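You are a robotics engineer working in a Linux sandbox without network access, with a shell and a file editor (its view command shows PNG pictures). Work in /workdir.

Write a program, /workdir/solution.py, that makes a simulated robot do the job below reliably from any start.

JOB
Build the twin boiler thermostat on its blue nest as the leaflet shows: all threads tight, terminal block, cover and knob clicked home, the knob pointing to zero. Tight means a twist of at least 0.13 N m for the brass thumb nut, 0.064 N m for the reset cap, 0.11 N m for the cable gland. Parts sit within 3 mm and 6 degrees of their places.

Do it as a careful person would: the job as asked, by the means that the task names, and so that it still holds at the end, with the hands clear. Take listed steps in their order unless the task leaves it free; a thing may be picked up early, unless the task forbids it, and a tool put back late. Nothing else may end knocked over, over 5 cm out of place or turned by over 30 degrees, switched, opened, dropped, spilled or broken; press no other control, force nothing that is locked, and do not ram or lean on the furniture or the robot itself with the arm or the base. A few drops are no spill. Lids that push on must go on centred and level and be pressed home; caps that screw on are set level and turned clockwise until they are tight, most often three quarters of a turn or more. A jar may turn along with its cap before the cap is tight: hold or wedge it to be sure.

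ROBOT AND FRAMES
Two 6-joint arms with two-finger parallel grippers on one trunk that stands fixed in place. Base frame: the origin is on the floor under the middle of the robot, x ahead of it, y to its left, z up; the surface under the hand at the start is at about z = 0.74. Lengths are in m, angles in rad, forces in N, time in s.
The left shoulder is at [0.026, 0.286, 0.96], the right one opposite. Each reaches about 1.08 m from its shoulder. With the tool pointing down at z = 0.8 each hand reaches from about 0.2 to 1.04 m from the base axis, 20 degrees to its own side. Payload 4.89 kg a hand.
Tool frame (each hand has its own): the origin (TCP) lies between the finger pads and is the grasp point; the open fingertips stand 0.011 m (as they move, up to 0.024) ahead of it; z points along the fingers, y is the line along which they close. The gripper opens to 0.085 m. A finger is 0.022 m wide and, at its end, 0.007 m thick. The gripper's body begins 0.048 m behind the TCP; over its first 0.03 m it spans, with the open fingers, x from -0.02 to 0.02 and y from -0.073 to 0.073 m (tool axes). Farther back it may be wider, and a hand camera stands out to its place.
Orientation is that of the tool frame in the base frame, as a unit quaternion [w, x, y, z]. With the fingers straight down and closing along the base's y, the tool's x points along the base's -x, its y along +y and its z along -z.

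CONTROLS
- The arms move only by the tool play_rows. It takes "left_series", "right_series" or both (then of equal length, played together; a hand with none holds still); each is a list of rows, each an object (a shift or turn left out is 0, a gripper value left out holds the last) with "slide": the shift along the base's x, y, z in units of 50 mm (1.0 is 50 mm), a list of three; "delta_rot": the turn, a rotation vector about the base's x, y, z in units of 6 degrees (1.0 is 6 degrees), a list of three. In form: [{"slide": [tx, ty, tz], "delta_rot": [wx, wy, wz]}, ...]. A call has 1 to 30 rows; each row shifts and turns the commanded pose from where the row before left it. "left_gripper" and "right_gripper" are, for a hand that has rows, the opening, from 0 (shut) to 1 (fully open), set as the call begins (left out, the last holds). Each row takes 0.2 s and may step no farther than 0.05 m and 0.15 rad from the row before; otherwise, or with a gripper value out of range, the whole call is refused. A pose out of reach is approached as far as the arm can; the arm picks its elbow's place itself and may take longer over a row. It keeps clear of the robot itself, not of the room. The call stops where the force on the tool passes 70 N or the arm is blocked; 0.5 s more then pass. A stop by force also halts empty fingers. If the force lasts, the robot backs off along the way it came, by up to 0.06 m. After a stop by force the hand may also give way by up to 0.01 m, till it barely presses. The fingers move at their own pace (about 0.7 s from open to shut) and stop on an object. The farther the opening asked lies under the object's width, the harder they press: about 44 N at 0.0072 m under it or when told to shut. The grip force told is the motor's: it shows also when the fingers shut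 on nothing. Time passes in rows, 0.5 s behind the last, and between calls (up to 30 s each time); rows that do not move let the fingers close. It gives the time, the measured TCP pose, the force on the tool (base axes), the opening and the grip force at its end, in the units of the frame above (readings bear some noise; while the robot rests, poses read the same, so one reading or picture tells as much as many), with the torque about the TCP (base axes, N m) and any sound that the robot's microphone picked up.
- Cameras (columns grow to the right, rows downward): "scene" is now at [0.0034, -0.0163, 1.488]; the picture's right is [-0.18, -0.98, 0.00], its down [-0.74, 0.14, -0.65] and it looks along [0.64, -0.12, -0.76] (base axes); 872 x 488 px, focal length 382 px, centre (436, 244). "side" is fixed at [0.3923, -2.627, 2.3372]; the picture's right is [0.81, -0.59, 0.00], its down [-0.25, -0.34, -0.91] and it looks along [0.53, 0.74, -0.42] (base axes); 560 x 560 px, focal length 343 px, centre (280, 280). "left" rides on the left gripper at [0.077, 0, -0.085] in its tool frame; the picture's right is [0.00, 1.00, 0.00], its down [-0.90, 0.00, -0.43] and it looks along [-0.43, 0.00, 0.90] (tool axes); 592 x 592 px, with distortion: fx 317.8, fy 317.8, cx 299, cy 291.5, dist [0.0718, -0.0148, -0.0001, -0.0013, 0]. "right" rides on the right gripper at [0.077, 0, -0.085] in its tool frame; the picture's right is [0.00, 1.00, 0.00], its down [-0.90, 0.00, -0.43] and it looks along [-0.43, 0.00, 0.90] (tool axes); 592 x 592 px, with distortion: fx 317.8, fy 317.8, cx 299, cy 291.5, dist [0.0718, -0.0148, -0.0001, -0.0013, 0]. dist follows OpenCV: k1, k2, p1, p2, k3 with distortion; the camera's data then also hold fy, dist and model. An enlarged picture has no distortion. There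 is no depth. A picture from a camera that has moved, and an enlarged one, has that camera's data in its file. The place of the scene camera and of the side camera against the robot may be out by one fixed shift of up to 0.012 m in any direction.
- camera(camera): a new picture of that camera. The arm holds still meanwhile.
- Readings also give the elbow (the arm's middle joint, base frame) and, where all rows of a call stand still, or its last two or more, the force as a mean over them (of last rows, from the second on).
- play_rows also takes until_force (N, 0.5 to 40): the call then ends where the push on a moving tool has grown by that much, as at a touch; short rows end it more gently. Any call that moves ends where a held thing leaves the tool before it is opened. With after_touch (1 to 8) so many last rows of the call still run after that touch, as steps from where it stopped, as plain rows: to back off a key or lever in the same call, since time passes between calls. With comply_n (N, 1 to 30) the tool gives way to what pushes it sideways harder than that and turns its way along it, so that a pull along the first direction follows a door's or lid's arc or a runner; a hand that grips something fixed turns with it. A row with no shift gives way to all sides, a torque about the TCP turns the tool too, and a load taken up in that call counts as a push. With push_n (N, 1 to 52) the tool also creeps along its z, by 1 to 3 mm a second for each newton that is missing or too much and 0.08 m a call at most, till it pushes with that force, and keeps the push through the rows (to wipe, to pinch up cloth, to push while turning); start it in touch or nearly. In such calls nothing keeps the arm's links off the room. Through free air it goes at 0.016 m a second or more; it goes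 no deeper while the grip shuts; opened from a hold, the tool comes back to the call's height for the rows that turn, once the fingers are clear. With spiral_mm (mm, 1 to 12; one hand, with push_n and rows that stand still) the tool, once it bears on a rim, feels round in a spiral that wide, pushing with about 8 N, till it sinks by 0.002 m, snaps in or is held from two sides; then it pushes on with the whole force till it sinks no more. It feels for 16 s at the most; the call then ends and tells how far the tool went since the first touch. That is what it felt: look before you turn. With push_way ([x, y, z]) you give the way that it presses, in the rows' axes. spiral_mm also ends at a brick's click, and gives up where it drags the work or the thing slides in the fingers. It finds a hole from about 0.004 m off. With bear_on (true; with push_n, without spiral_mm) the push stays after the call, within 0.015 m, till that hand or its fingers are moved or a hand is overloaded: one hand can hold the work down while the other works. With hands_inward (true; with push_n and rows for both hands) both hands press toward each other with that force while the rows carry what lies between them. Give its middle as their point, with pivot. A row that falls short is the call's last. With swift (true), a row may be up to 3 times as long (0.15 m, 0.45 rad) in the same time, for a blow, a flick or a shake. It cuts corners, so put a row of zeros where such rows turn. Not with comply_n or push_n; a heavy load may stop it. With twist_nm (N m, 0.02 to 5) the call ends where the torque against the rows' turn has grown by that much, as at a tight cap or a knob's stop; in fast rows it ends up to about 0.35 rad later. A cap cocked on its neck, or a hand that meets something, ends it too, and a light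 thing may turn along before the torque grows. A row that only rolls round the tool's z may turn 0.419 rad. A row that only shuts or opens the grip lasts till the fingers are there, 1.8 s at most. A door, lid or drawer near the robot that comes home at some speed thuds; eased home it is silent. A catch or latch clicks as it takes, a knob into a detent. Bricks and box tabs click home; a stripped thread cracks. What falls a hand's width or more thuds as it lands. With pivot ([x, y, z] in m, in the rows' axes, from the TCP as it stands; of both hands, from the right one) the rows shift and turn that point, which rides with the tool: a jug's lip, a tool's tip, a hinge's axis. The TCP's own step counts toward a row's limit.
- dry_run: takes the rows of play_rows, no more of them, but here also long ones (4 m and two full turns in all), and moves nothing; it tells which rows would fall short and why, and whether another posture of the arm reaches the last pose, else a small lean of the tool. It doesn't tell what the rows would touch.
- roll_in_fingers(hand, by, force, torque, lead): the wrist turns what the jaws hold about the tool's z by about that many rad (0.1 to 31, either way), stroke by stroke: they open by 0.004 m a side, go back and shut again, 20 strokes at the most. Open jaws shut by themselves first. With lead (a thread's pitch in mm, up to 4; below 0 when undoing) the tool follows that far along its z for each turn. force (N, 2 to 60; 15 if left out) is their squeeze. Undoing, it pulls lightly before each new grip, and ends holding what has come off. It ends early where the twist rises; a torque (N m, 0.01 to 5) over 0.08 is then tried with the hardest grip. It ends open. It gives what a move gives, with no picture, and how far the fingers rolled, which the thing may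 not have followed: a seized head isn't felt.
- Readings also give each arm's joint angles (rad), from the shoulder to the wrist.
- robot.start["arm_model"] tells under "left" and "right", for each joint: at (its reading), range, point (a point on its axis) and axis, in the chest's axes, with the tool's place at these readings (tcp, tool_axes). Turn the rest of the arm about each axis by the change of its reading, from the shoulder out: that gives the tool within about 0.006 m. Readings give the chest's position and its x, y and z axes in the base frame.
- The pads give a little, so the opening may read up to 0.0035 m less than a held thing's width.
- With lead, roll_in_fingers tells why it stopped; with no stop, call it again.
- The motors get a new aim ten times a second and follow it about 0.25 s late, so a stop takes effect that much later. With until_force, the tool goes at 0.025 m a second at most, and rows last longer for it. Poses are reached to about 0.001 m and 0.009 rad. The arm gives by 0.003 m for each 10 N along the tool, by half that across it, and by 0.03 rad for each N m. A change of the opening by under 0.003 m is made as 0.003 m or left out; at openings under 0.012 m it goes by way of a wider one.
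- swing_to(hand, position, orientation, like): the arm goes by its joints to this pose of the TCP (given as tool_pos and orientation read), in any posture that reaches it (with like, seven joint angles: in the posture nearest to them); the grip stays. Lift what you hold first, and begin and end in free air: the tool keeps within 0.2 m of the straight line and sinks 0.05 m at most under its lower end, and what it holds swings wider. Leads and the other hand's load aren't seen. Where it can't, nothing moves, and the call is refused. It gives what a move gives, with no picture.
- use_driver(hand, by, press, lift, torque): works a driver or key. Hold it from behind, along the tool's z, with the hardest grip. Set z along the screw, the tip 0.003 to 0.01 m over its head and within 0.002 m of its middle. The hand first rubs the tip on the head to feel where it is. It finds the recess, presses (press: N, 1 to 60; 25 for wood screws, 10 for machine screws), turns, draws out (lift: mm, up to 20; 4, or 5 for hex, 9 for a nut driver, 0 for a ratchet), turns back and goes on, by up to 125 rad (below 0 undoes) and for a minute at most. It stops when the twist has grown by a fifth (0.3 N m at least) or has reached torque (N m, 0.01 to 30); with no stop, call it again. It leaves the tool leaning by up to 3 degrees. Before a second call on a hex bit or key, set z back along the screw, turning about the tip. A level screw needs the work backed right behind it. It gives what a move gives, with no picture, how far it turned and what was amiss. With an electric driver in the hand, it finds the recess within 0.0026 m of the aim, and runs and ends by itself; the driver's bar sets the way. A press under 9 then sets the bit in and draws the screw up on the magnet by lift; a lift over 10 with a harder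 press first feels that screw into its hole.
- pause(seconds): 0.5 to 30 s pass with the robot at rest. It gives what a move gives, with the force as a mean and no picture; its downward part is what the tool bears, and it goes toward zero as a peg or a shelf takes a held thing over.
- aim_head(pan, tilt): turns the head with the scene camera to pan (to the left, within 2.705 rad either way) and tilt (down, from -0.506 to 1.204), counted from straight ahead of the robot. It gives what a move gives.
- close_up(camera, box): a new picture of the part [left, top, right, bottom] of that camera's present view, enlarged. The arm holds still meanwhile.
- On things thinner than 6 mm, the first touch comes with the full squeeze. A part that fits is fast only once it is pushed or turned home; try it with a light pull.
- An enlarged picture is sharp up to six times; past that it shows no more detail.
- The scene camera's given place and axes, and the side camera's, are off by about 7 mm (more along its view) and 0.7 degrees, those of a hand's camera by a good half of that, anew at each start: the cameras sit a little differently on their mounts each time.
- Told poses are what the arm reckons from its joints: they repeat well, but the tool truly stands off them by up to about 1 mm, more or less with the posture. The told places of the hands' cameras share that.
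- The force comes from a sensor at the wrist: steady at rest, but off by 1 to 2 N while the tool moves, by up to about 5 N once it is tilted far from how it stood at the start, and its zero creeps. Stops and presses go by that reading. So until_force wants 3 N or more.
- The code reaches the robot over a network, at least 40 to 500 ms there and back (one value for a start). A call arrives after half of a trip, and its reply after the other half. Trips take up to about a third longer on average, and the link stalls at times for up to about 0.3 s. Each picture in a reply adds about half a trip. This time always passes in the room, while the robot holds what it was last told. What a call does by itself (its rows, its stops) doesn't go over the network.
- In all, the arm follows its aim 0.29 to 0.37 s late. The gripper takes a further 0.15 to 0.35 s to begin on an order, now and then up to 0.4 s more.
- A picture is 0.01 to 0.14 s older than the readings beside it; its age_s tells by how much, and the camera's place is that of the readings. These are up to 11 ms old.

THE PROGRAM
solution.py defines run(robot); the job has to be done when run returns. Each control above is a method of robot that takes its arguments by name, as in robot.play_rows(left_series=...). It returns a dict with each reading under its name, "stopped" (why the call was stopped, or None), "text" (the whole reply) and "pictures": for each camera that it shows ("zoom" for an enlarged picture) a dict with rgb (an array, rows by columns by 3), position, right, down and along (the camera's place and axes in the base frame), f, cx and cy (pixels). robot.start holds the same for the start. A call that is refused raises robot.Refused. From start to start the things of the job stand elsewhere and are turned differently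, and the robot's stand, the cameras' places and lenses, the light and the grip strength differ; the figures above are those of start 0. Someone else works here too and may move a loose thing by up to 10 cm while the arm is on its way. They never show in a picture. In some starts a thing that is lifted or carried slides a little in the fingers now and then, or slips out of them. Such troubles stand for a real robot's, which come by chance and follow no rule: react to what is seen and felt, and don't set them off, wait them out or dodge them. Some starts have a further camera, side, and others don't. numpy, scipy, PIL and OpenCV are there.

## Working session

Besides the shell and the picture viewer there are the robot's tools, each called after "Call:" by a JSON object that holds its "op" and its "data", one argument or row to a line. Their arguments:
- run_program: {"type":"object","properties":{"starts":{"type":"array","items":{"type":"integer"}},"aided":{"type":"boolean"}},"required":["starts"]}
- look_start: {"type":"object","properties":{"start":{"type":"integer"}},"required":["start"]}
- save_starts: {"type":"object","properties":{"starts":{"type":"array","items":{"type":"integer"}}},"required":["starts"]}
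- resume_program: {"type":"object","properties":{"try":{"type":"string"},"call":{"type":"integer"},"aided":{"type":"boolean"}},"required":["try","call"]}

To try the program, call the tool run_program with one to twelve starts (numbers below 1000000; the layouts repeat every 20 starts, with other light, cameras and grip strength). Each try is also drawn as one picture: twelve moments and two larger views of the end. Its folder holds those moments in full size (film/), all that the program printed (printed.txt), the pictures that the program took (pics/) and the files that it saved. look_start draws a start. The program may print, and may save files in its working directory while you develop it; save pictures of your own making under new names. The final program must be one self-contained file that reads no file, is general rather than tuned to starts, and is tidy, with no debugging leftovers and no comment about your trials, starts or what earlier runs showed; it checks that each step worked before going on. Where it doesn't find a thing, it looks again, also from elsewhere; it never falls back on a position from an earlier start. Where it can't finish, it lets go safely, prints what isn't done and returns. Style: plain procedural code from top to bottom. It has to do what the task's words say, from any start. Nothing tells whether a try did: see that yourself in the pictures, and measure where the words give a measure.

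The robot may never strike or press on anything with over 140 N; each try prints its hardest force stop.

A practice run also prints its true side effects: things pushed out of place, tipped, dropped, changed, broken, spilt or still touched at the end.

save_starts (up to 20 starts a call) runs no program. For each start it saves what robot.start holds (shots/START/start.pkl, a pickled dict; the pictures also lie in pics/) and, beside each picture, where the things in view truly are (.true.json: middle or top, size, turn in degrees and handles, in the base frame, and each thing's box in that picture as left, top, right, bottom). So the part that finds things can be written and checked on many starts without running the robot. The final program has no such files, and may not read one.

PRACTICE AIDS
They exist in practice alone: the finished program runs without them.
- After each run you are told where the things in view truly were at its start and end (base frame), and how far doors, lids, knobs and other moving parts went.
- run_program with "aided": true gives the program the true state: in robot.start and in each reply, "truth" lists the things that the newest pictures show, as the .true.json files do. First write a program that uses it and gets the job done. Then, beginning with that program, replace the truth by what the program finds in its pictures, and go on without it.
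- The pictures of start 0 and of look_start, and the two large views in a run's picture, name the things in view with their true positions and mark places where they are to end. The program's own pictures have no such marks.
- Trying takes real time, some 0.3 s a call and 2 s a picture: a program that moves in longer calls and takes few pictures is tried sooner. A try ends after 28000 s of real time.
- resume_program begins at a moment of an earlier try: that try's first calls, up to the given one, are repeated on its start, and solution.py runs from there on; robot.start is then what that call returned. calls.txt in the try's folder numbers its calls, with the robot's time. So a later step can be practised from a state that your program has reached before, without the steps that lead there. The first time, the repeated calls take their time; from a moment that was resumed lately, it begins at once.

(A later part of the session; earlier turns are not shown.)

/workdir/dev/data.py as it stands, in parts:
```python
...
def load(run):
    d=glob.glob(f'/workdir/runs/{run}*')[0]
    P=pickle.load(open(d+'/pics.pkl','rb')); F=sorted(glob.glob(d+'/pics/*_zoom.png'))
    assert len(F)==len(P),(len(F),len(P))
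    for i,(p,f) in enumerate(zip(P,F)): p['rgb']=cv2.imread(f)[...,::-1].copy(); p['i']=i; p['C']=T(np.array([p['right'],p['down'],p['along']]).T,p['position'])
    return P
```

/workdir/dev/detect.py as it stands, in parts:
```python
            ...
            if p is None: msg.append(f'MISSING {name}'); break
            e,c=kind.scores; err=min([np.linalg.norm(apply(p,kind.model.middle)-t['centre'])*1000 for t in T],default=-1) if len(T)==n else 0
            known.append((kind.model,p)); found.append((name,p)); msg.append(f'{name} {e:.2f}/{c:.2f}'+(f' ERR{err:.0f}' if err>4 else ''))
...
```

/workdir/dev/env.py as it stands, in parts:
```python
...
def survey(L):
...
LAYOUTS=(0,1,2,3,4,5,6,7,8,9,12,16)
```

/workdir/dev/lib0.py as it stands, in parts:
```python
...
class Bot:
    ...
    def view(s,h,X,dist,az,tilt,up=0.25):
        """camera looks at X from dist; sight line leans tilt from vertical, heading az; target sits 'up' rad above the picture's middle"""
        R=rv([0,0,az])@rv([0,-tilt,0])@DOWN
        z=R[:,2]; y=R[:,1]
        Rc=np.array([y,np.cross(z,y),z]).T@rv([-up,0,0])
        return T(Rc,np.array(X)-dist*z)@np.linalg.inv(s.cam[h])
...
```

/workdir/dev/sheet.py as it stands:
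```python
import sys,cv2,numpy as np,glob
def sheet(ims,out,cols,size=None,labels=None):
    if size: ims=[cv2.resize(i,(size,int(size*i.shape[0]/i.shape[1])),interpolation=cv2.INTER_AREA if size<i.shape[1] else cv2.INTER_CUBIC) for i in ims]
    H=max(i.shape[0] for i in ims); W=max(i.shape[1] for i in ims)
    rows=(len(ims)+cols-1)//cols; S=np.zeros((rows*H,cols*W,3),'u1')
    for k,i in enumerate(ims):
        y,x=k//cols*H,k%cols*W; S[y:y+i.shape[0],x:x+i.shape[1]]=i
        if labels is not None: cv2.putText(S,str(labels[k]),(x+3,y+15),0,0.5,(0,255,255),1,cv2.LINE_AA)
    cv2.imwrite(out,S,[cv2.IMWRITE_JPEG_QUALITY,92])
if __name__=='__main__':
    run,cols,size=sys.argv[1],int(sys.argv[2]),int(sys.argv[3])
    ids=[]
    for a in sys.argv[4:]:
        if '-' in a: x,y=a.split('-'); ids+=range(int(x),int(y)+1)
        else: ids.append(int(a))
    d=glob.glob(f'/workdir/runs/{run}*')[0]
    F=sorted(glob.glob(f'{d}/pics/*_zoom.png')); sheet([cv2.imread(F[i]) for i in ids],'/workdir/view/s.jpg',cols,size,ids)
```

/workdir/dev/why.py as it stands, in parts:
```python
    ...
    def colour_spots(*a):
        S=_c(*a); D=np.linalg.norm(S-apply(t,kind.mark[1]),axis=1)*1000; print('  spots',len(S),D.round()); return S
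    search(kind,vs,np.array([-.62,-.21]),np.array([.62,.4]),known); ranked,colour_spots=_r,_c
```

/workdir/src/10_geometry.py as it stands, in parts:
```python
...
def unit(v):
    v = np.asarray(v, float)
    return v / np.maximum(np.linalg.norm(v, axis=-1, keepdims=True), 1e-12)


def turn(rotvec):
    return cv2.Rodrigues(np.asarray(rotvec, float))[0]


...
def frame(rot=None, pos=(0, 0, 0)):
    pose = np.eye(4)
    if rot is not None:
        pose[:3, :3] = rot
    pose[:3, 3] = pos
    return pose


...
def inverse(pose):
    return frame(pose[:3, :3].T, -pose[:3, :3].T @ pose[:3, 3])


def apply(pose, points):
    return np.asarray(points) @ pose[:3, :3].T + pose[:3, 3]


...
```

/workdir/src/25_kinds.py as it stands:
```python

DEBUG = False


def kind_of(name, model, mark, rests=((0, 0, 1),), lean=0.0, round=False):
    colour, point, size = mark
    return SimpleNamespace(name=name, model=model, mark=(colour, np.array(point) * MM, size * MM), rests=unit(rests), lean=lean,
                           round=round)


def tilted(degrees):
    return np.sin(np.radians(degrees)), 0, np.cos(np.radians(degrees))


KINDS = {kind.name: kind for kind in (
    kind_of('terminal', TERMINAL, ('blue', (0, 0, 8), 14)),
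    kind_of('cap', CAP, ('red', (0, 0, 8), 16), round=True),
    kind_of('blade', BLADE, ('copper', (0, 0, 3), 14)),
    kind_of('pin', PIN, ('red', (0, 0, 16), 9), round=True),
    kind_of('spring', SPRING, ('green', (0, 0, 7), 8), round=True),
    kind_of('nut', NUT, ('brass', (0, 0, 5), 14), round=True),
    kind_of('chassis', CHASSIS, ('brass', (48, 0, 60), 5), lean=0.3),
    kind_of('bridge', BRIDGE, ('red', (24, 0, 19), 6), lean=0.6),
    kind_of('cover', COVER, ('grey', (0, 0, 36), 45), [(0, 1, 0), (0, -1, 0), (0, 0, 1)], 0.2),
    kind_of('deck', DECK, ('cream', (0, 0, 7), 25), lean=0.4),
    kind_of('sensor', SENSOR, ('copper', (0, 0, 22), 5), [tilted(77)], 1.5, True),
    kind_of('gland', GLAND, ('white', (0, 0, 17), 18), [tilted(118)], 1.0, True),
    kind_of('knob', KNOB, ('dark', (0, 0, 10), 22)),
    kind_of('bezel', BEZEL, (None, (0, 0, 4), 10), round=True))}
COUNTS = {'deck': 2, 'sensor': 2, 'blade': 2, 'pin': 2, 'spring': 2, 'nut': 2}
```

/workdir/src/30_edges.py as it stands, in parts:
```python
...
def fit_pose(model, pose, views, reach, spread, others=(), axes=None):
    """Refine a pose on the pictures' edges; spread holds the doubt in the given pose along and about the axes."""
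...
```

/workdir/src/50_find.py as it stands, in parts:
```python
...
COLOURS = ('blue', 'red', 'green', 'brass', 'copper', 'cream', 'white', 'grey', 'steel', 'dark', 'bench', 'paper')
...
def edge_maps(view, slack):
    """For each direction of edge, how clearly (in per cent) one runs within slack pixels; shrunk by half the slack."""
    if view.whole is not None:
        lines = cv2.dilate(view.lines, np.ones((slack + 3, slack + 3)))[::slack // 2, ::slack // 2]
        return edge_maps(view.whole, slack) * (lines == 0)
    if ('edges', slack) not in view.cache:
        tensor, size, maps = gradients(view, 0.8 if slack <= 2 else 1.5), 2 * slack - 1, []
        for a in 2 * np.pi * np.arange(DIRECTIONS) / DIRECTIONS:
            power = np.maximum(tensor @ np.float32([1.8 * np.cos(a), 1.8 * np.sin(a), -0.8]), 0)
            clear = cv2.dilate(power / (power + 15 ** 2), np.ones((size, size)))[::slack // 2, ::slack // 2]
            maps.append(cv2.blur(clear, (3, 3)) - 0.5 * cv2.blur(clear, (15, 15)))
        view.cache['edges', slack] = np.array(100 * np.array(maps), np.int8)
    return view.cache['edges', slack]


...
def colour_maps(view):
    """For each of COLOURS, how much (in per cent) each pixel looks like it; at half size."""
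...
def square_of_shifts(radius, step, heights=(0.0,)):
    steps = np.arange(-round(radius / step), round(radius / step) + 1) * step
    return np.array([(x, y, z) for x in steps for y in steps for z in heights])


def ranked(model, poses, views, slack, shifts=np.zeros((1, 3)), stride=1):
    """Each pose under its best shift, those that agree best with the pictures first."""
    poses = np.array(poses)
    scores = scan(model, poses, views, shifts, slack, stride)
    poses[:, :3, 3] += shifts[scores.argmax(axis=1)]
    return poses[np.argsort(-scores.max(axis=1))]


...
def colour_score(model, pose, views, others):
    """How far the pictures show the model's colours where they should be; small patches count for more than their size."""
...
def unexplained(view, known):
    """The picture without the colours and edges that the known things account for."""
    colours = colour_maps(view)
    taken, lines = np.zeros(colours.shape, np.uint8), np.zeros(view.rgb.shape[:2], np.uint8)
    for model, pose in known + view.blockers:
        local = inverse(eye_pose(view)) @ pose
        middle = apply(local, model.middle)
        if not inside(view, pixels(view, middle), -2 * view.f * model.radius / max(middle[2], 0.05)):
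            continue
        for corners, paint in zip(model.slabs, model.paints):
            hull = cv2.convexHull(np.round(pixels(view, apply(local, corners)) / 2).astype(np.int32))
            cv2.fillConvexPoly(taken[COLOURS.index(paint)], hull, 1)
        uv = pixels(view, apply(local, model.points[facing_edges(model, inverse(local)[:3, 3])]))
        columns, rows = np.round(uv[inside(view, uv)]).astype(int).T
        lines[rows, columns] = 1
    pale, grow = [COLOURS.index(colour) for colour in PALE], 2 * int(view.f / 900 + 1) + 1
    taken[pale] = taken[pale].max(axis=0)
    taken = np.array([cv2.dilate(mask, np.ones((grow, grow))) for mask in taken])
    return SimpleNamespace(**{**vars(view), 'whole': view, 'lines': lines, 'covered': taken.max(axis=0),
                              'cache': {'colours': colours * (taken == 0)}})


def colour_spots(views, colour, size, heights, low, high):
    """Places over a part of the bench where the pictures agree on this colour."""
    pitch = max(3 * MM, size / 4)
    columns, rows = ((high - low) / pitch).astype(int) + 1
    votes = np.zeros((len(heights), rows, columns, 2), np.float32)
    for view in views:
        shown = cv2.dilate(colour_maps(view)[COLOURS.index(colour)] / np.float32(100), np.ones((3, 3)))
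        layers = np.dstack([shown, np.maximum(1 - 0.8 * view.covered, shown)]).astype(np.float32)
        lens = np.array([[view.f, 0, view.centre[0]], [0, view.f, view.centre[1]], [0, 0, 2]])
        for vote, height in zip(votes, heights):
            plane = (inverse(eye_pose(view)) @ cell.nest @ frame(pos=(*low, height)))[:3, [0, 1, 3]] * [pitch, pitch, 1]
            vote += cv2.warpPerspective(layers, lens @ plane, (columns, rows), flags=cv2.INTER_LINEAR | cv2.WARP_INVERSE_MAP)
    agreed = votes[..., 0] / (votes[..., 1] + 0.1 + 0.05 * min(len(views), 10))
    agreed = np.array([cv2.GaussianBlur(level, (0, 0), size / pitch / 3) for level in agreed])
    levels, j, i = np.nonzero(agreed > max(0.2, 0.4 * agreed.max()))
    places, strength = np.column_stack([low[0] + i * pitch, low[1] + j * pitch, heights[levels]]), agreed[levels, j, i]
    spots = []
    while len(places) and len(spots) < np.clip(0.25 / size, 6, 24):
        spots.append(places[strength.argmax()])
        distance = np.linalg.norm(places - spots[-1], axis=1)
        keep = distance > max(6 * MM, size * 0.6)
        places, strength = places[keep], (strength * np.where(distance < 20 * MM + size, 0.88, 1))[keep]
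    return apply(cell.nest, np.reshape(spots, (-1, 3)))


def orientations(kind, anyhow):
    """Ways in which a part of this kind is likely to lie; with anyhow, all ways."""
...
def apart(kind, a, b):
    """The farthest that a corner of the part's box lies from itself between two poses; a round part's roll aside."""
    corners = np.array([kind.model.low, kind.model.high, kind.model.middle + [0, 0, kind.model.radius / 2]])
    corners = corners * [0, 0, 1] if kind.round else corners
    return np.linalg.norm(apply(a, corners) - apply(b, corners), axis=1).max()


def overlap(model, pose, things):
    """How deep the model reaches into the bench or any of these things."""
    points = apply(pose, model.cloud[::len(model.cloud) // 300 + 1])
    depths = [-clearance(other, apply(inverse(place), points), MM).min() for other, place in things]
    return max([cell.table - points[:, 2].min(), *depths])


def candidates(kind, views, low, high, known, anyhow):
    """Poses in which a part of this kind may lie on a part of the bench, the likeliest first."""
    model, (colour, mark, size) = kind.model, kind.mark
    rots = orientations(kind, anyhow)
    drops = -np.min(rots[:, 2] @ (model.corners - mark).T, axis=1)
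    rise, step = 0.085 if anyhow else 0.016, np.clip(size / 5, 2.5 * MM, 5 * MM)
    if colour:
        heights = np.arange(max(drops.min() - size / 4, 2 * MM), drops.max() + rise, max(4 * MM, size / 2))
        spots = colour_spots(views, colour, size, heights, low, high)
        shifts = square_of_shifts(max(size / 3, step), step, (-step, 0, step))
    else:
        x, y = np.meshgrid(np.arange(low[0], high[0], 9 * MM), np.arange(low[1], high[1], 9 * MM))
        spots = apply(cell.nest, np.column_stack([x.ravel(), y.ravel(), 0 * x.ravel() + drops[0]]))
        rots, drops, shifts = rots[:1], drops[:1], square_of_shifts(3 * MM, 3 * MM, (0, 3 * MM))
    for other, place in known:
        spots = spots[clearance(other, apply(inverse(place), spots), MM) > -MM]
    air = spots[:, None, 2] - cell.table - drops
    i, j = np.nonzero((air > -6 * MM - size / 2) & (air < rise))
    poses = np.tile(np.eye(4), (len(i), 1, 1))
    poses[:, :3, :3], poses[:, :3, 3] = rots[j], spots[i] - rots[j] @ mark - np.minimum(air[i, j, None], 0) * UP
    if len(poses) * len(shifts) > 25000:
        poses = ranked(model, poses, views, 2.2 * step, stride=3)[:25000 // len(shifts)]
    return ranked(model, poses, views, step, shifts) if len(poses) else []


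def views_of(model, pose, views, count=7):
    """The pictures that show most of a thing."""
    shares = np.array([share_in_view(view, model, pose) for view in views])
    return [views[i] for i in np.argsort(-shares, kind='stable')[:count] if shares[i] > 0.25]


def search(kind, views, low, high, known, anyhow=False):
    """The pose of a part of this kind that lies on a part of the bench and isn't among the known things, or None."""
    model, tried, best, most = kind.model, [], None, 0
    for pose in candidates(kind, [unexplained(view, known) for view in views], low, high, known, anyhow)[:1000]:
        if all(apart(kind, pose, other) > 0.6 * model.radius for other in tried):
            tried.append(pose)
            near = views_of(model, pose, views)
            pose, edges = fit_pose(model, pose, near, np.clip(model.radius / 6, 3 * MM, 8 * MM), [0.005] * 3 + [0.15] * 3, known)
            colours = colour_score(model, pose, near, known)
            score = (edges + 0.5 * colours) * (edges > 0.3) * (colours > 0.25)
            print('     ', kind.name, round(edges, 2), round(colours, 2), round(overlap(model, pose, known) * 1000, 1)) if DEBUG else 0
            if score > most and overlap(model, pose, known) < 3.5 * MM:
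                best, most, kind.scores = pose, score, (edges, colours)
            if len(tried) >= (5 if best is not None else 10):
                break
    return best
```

View /workdir/view/s.jpg

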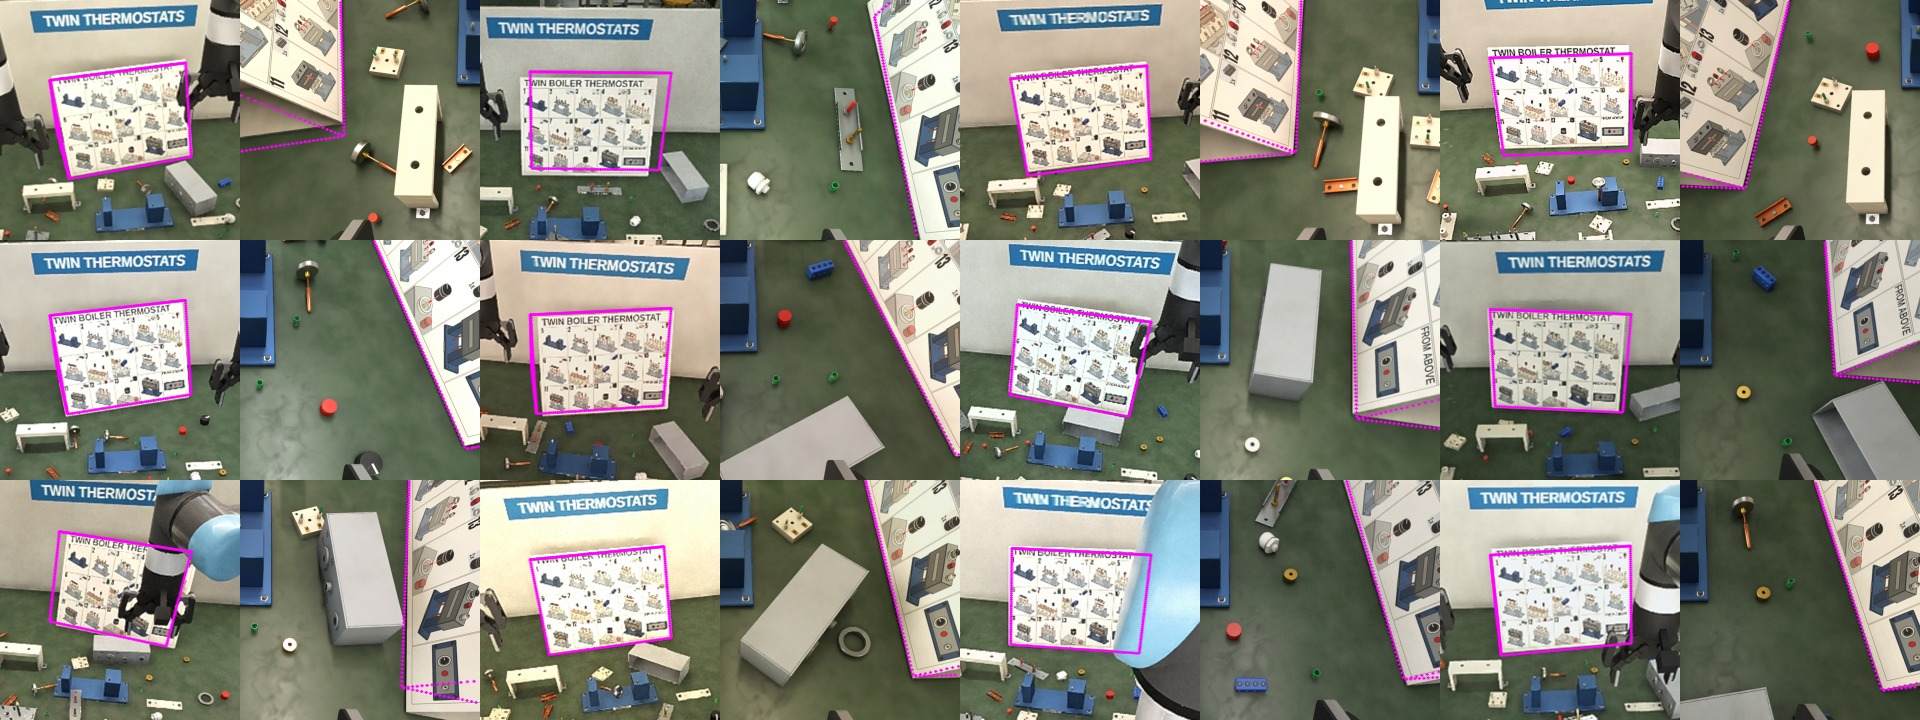

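```bash
cd /workdir; export OMP_NUM_THREADS=1 OPENBLAS_NUM_THREADS=1
python3 - <<'E'
s=open('/workdir/src/50_find.py').read()
s=s.replace("return edge_maps(view.whole, slack) * (lines == 0)","return edge_maps(view.whole, slack) >> lines.astype(np.int8)")
s=s.replace("""'lines': lines, 'covered': taken.max(axis=0),
                              'cache': {'colours': colours * (taken == 0)}})""","""'lines': lines, 'taken': taken,
                              'cache': {'colours': colours >> taken.astype(np.int8)}})""")
s=s.replace('"""The picture without the colours and edges that the known things account for."""','"""The picture with the colours and edges that the known things account for toned down."""')
s=s.replace("""        shown = cv2.dilate(colour_maps(view)[COLOURS.index(colour)] / np.float32(100), np.ones((3, 3)))""","""        shown = cv2.dilate(colour_maps(view)[layer] * (1 - view.taken[layer]) / np.float32(100), np.ones((3, 3)))""")
s=s.replace("1 - 0.8 * view.covered","1 - 0.8 * view.taken.max(axis=0)").replace("    pitch = max(3 * MM, size / 4)\n","    pitch, layer = max(3 * MM, size / 4), COLOURS.index(colour)\n")
s=s.replace("""    model, (colour, mark, size) = kind.model, kind.mark
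    rots = orientations(kind, anyhow)
    drops = -np.min(rots[:, 2] @ (model.corners - mark).T, axis=1)
""","""    model, (colour, size, marks) = kind.model, kind.mark
    rots = orientations(kind, anyhow)
    rots, marks = np.repeat(rots, len(marks), axis=0), np.tile(marks, (len(rots), 1))
    drops = dot(rots[:, 2], marks) - np.min(rots[:, 2] @ model.corners.T, axis=1)
""").replace("spots[i] - rots[j] @ mark - np","spots[i] - dot(rots[j], marks[j, None]) - np")
a=s.index('def search')
s=s[:a]+'''def judged(kind, pose, views, known, reach):
    """The pose fitted to the pictures, and how well they bear it out; zero if they don't."""
    near = views_of(kind.model, pose, views)
    pose, edges = fit_pose(kind.model, pose, near, reach, [0.005] * 3 + [0.15] * 3, known)
    colours = colour_score(kind.model, pose, near, known)
    print('     ', kind.name, round(edges, 2), round(colours, 2), round(overlap(kind.model, pose, known) * 1000, 1)) if DEBUG else 0
    likely = edges > 0.15 and colours > 0.2 and overlap(kind.model, pose, known) < 4 * MM
    return SimpleNamespace(pose=pose, edges=edges, colours=colours, score=(edges + 0.5 * colours) * likely)


def polished(kind, fit, views, known):
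    """The best of a fit, of its close neighbours and of the same turned end for end."""
    model, step = kind.model, np.clip(kind.model.radius / 15, MM, 3 * MM)
    pivot, fits = frame(pos=model.middle), [fit]
    wobbles = [np.zeros(3), *(sign * 2.5 * step / model.radius * axis for axis in np.eye(3) for sign in (-1, 1))]
    for flip in kind.flips:
        poses = [fit.pose @ pivot @ frame(turn(flip) @ turn(wobble)) @ inverse(pivot) for wobble in wobbles]
        shifts = square_of_shifts(3 * step, step, step * np.arange(-2, 3))
        fits.append(judged(kind, ranked(model, poses, views_of(model, fit.pose, views), step, shifts)[0], views, known, 2 * step))
    return max(fits, key=lambda other: other.score)


def search(kind, views, low, high, known, anyhow=False):
    """The fit of a part of this kind that lies on a part of the bench and isn't among the known things, or None."""
    tried, fits = [], []
    for pose in candidates(kind, [unexplained(view, known) for view in views], low, high, known, anyhow)[:1000]:
        if all(apart(kind, pose, other) > 0.6 * kind.model.radius for other in tried):
            tried.append(pose)
            fits.append(judged(kind, pose, views, known, np.clip(kind.model.radius / 6, 3 * MM, 8 * MM)))
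            if len(fits) >= (4 if any(fit.score and fit.edges > 0.4 for fit in fits) else 10):
                break
    best = max(fits, key=lambda fit: fit.score, default=None)
    if best and best.score:
        best = polished(kind, best, views, known)
        return best if best.edges > 0.33 else None
    return None
'''
open('/workdir/src/50_find.py','w').write(s)
open('/workdir/src/25_kinds.py','w').write('''

DEBUG = False


def kind_of(name, model, mark, rests=((0, 0, 1),), lean=0.0, round=False, flips=()):
    colour, size, *points = mark
    return SimpleNamespace(name=name, model=model, mark=(colour, size * MM, np.array(points) * MM), rests=unit(rests), lean=lean,
                           round=round, flips=np.radians([(0, 0, 0), *flips]))


def tilted(degrees):
    return np.sin(np.radians(degrees)), 0, np.cos(np.radians(degrees))


END_FOR_END = [(0, 0, 180)]
KINDS = {kind.name: kind for kind in (
    kind_of('terminal', TERMINAL, ('blue', 14, (0, 0, 8))),
    kind_of('cap', CAP, ('red', 16, (0, 0, 8)), round=True),
    kind_of('blade', BLADE, ('copper', 14, (0, 0, 3))),
    kind_of('pin', PIN, ('red', 9, (0, 0, 16)), round=True),
    kind_of('spring', SPRING, ('green', 8, (0, 0, 7)), round=True),
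    kind_of('nut', NUT, ('brass', 14, (0, 0, 5)), round=True),
    kind_of('chassis', CHASSIS, ('brass', 5, (48, 0, 60)), lean=0.3, flips=END_FOR_END),
    kind_of('bridge', BRIDGE, ('red', 6, (24, 0, 19)), lean=0.6, flips=END_FOR_END),
    kind_of('cover', COVER, ('grey', 45, (-40, 0, 36), (0, 0, 36), (40, 0, 36)), [(0, 1, 0), (0, -1, 0), (0, 0, 1)],
            flips=[(0, 0, 180), (180, 0, 0), (0, 180, 0)]),
    kind_of('deck', DECK, ('cream', 25, (0, 0, 7)), lean=0.4, flips=END_FOR_END),
    kind_of('sensor', SENSOR, ('copper', 5, (0, 0, 10), (0, 0, 21), (0, 0, 32)), [tilted(77)], 1.5, True),
    kind_of('gland', GLAND, ('white', 18, (0, 0, 17)), [tilted(118)], 1.0, True, [(0, 0, 20), (0, 0, 40)]),
    kind_of('knob', KNOB, ('dark', 22, (0, 0, 10))),
    kind_of('bezel', BEZEL, (None, 10, (0, 0, 4)), round=True))}
COUNTS = {'deck': 2, 'sensor': 2, 'blade': 2, 'pin': 2, 'spring': 2, 'nut': 2}
''')
s=open('/workdir/src/55_bench.py').read()
s=s.replace("    return pose\n","    return ranked(LEAFLET, [pose @ at(x) for x in range(-48, 49, 3)], views, 5 * MM)[0]\n") if False else s
a=s.rindex("    return pose\n"); s=s[:a]+"    return ranked(LEAFLET, [pose @ at(x) for x in range(-48, 49, 3)], views, 5 * MM)[0]\n"
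open('/workdir/src/55_bench.py','w').write(s)
s=open('/workdir/dev/detect.py').read()
s=s.replace("e,c=kind.scores;","p,e,c=p.pose,p.edges,p.colours;")
open('/workdir/dev/detect.py','w').write(s)
s=open('/workdir/dev/why.py').read()
s=s.replace("apply(t,kind.mark[1])","apply(t,kind.mark[2].mean(0))")
open('/workdir/dev/why.py','w').write(s)
E
(python3 dev/detect.py 0 1 2 3 4 5 > /tmp/o1 2>&1 &  python3 dev/detect.py 6 7 8 9 12 16 > /tmp/o2 2>&1; wait); cat /tmp/o1 /tmp/o2
```

```text
0 leaflet [ 21.487 241.62 ] 10.0 0 9
0 80 s: terminal 0.66/0.68; cap 0.81/0.97; (4s); blade 0.55/0.82; blade 0.49/0.77; (7s); pin 0.70/0.91; pin 0.70/0.90; spring 0.42/0.89; spring 0.43/0.87; (5s); nut 0.56/0.82; MISSING nut; chassis 0.49/0.90; (7s); bridge 0.49/0.78; (6s); cover 0.51/0.90; (7s); deck 0.71/0.63; deck 0.65/0.64; (7s); sensor 0.45/0.53; sensor 0.41/0.46; (10s); gland 0.51/0.97; knob 0.53/0.38; bezel 0.63/0.63; nut 0.53/0.67
1 leaflet [ 55.437 238.605] -1.0 0 7
1 71 s: terminal 0.67/0.68; cap 0.62/0.95; blade 0.57/0.72; blade 0.52/0.80; (6s); pin 0.70/0.89; pin 0.65/0.90; spring 0.61/0.93; spring 0.55/0.83; nut 0.59/0.82; nut 0.50/0.79; chassis 0.47/0.90; (8s); bridge 0.52/0.80; (6s); cover 0.53/0.93; deck 0.63/0.67; deck 0.74/0.67; (5s); sensor 0.49/0.55; sensor 0.45/0.61; (12s); gland 0.57/0.94; knob 0.55/0.48; bezel 0.68/0.73
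2 leaflet [  5.031 233.394] 6.5 0 7
2 70 s: terminal 0.74/0.71; cap 0.81/0.96; blade 0.50/0.82; blade 0.56/0.68; (6s); pin 0.76/0.89; pin 0.73/0.86; spring 0.59/0.90; spring 0.51/0.90; nut 0.63/0.96; nut 0.67/0.69; chassis 0.47/0.90; (6s); bridge 0.55/0.87; (7s); cover 0.60/0.88; (4s); deck 0.63/0.64; deck 0.63/0.62; (7s); sensor 0.43/0.55; sensor 0.44/0.49; (11s); gland 0.71/0.89; knob 0.64/0.37; bezel 0.75/0.59
3 leaflet [-58.996 245.157] -3.0 0 8
3 68 s: terminal 0.75/0.65; cap 0.75/0.72; blade 0.59/0.83; blade 0.54/0.83; (5s); pin 0.74/0.90; pin 0.74/0.82; spring 0.54/0.87; spring 0.52/0.86; nut 0.67/0.95; nut 0.64/0.96; chassis 0.49/0.85; (7s); bridge 0.48/0.80; (6s); cover 0.52/0.91; (4s); deck 0.66/0.60; deck 0.64/0.58; (7s); sensor 0.52/0.57; sensor 0.45/0.47; (12s); gland 0.67/0.92; knob 0.65/0.35; bezel 0.60/0.37
4 leaflet [ 17.478 252.764] 10.5 0 7
4 67 s: terminal 0.77/0.68; cap 0.82/0.96; blade 0.60/0.83; blade 0.58/0.77; (5s); pin 0.80/0.90; pin 0.79/0.92; spring 0.60/0.87; spring 0.57/0.88; nut 0.66/0.83; nut 0.61/0.77; chassis 0.54/0.91; (6s); bridge 0.54/0.89; (7s); cover 0.55/0.95; deck 0.79/0.70; deck 0.74/0.67; (4s); sensor 0.50/0.57; sensor 0.46/0.52; (15s); gland 0.65/0.91; knob 0.67/0.45; bezel 0.63/0.38
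5 leaflet [ 78.146 251.233] 14.5 0 7
5 64 s: terminal 0.77/0.67; cap 0.81/0.96; blade 0.50/0.82; blade 0.56/0.82; (5s); pin 0.82/0.94; pin 0.68/0.94; spring 0.61/0.91; spring 0.55/0.89; nut 0.66/0.93; nut 0.63/0.89; chassis 0.52/0.89; (7s); bridge 0.54/0.77; (6s); cover 0.55/0.86; (4s); deck 0.71/0.61; deck 0.69/0.61; (4s); sensor 0.51/0.60; sensor 0.50/0.50; (9s); gland 0.60/0.96; knob 0.60/0.48; bezel 0.65/0.53
6 leaflet [-24.023 239.431] -6.5 0 10
6 79 s: terminal 0.66/0.67; cap 0.84/0.96; (4s); blade 0.49/0.83; blade 0.48/0.77; (7s); pin 0.69/0.89; pin 0.66/0.86; spring 0.50/0.90; spring 0.47/0.83; nut 0.62/0.94; nut 0.61/0.65; chassis 0.46/0.90; (5s); bridge 0.51/0.85; (7s); cover 0.48/0.91; (7s); deck 0.62/0.63; deck 0.60/0.62; (4s); sensor 0.44/0.57; sensor 0.46/0.53; (16s); gland 0.64/0.94; knob 0.61/0.47; bezel 0.56/0.52
7 leaflet [-100.47   242.406] -5.0 0 8
7 69 s: terminal 0.74/0.68; cap 0.84/0.95; blade 0.55/0.86; blade 0.50/0.84; (4s); pin 0.74/0.94; pin 0.72/0.91; spring 0.56/0.86; spring 0.50/0.94; nut 0.62/0.95; nut 0.57/0.92; chassis 0.49/0.88; (7s); bridge 0.49/0.81; (7s); cover 0.48/0.95; deck 0.68/0.72; deck 0.65/0.69; (5s); sensor 0.46/0.75; sensor 0.55/0.57; (10s); gland 0.63/0.92; knob 0.54/0.47; bezel 0.64/0.55
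8 leaflet [ 49.689 248.717] -11.0 0 7
8 71 s: terminal 0.76/0.70; cap 0.84/0.95; blade 0.55/0.75; blade 0.60/0.58; (5s); pin 0.79/0.90; pin 0.79/0.90; spring 0.60/0.89; spring 0.55/0.86; nut 0.67/0.95; nut 0.67/0.69; chassis 0.53/0.89; (6s); bridge 0.59/0.87; (7s); cover 0.52/0.94; (5s); deck 0.74/0.69; deck 0.68/0.63; (6s); sensor 0.49/0.56; sensor 0.46/0.46; (12s); gland 0.71/0.91; knob 0.69/0.59; bezel 0.74/0.60
9 leaflet [  5.107 247.651] 1.0 0 8
9 71 s: terminal 0.67/0.69; cap 0.75/0.96; blade 0.58/0.84; blade 0.56/0.73; (7s); pin 0.72/0.90; pin 0.69/0.80; spring 0.50/0.87; spring 0.50/0.86; nut 0.64/0.95; nut 0.60/0.78; chassis 0.52/0.88; (6s); bridge 0.54/0.82; (6s); cover 0.48/0.92; (6s); deck 0.65/0.66; deck 0.63/0.68; (7s); sensor 0.50/0.77; sensor 0.43/0.63; (12s); gland 0.67/0.91; knob 0.57/0.50; bezel 0.61/0.27
12 leaflet [-10.645 253.862] 4.5 0 5
12 52 s: terminal 0.68/0.65; cap 0.78/0.96; blade 0.52/0.79; blade 0.50/0.77; pin 0.67/0.91; pin 0.64/0.88; spring 0.51/0.89; spring 0.45/0.84; nut 0.60/0.94; nut 0.52/0.93; chassis 0.37/0.88; (7s); bridge 0.56/0.81; (5s); cover 0.54/0.90; deck 0.59/0.67; deck 0.65/0.62; (6s); sensor 0.57/0.34; sensor 0.45/0.59; (7s); gland 0.59/0.94; knob 0.53/0.50; bezel 0.60/0.33
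16 leaflet [ 33.251 246.356] 5.0 0 7
16 66 s: terminal 0.57/0.59; cap 0.83/0.96; blade 0.49/0.81; blade 0.43/0.61; (4s); pin 0.78/0.92; pin 0.72/0.90; spring 0.59/0.93; spring 0.48/0.88; nut 0.64/0.96; nut 0.64/0.91; chassis 0.50/0.88; (7s); bridge 0.58/0.88; (7s); cover 0.53/0.92; (4s); deck 0.71/0.64; deck 0.70/0.62; (5s); sensor 0.55/0.56; sensor 0.52/0.56; (12s); gland 0.66/0.92; knob 0.62/0.55; bezel 0.63/0.26
```

```bash
cd /workdir; export OMP_NUM_THREADS=1 OPENBLAS_NUM_THREADS=1
cat > /tmp/a.py <<'E'
exec(open('/workdir/dev/env.py').read())
for L in LAYOUTS:
    cal=pickle.load(open(f'/workdir/keep/survey/cal{L}.pkl','rb')); N=cal['right'][1].copy(); N[:3,3]=(N[:3,3]+cal['left'][1][:3,3])/2
    lf,found=pickle.load(open(f'/workdir/keep/survey/found{L}.pkl','rb')); out=[]
    for n,p in found:
        q=inverse(N)@p; m=KINDS[n].model; t=np.degrees(np.arccos(q[2,2])); low=apply(q,m.corners)[:,2].min()*1000
        if n in('gland','cover') or (t>4 and not(n=='sensor' and abs(t-77)<2)) or abs(low)>1.5: out.append(f'{n} t{t:.0f} low{low:.1f}'+(f' up{q[2,:3].round(1)}' if n=='cover' else ''))
    print(L,'; '.join(out))
cv2.imwrite('/workdir/view/s.jpg',np.vstack([cv2.imread(f'/workdir/view/found{L}.jpg') for L in (1,5,12,9)]))
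E
python3 /tmp/a.py
```

```text
0 chassis t9 low0.9; bridge t5 low-0.5; cover t90 low-0.3 up[ 0.  1. -0.]; gland t117 low-1.2; nut t10 low-0.4
1 blade t5 low0.1; chassis t5 low-0.1; cover t90 low-0.6 up[-0.  1.  0.]; gland t91 low-1.4
2 chassis t0 low9.6; bridge t8 low0.1; cover t90 low-0.6 up[-0.  1. -0.]; sensor t80 low-1.2; gland t91 low-1.4
3 chassis t0 low9.5; bridge t1 low7.2; cover t90 low-0.2 up[-0.  1. -0.]; sensor t8 low7.9; gland t91 low-1.3
4 chassis t0 low9.8; bridge t29 low0.1; cover t90 low-0.8 up[-0.  1. -0.]; gland t91 low-1.1
5 chassis t5 low0.3; bridge t7 low0.0; cover t90 low-0.2 up[-0.  1. -0.]; gland t91 low2.7
6 blade t6 low-0.6; cover t90 low0.1 up[0. 1. 0.]; sensor t86 low-0.4; gland t91 low-1.3
7 spring t5 low-0.2; chassis t0 low9.6; bridge t7 low0.3; cover t90 low-0.5 up[ 0. -1.  0.]; gland t91 low-1.6
8 chassis t0 low9.6; bridge t1 low7.9; cover t90 low0.1 up[ 0.  1. -0.]; sensor t83 low-0.3; gland t92 low-0.3
9 chassis t0 low9.7; cover t90 low0.5 up[-0.  1.  0.]; sensor t78 low6.7; gland t91 low-1.2; bezel t3 low-1.8
12 blade t8 low0.3; chassis t4 low2.4; cover t90 low-1.3 up[ 0.  1. -0.]; sensor t78 low-1.6; gland t92 low-1.1
16 chassis t0 low9.7; bridge t23 low0.4; cover t90 low-0.7 up[0. 1. 0.]; gland t92 low-1.0
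```

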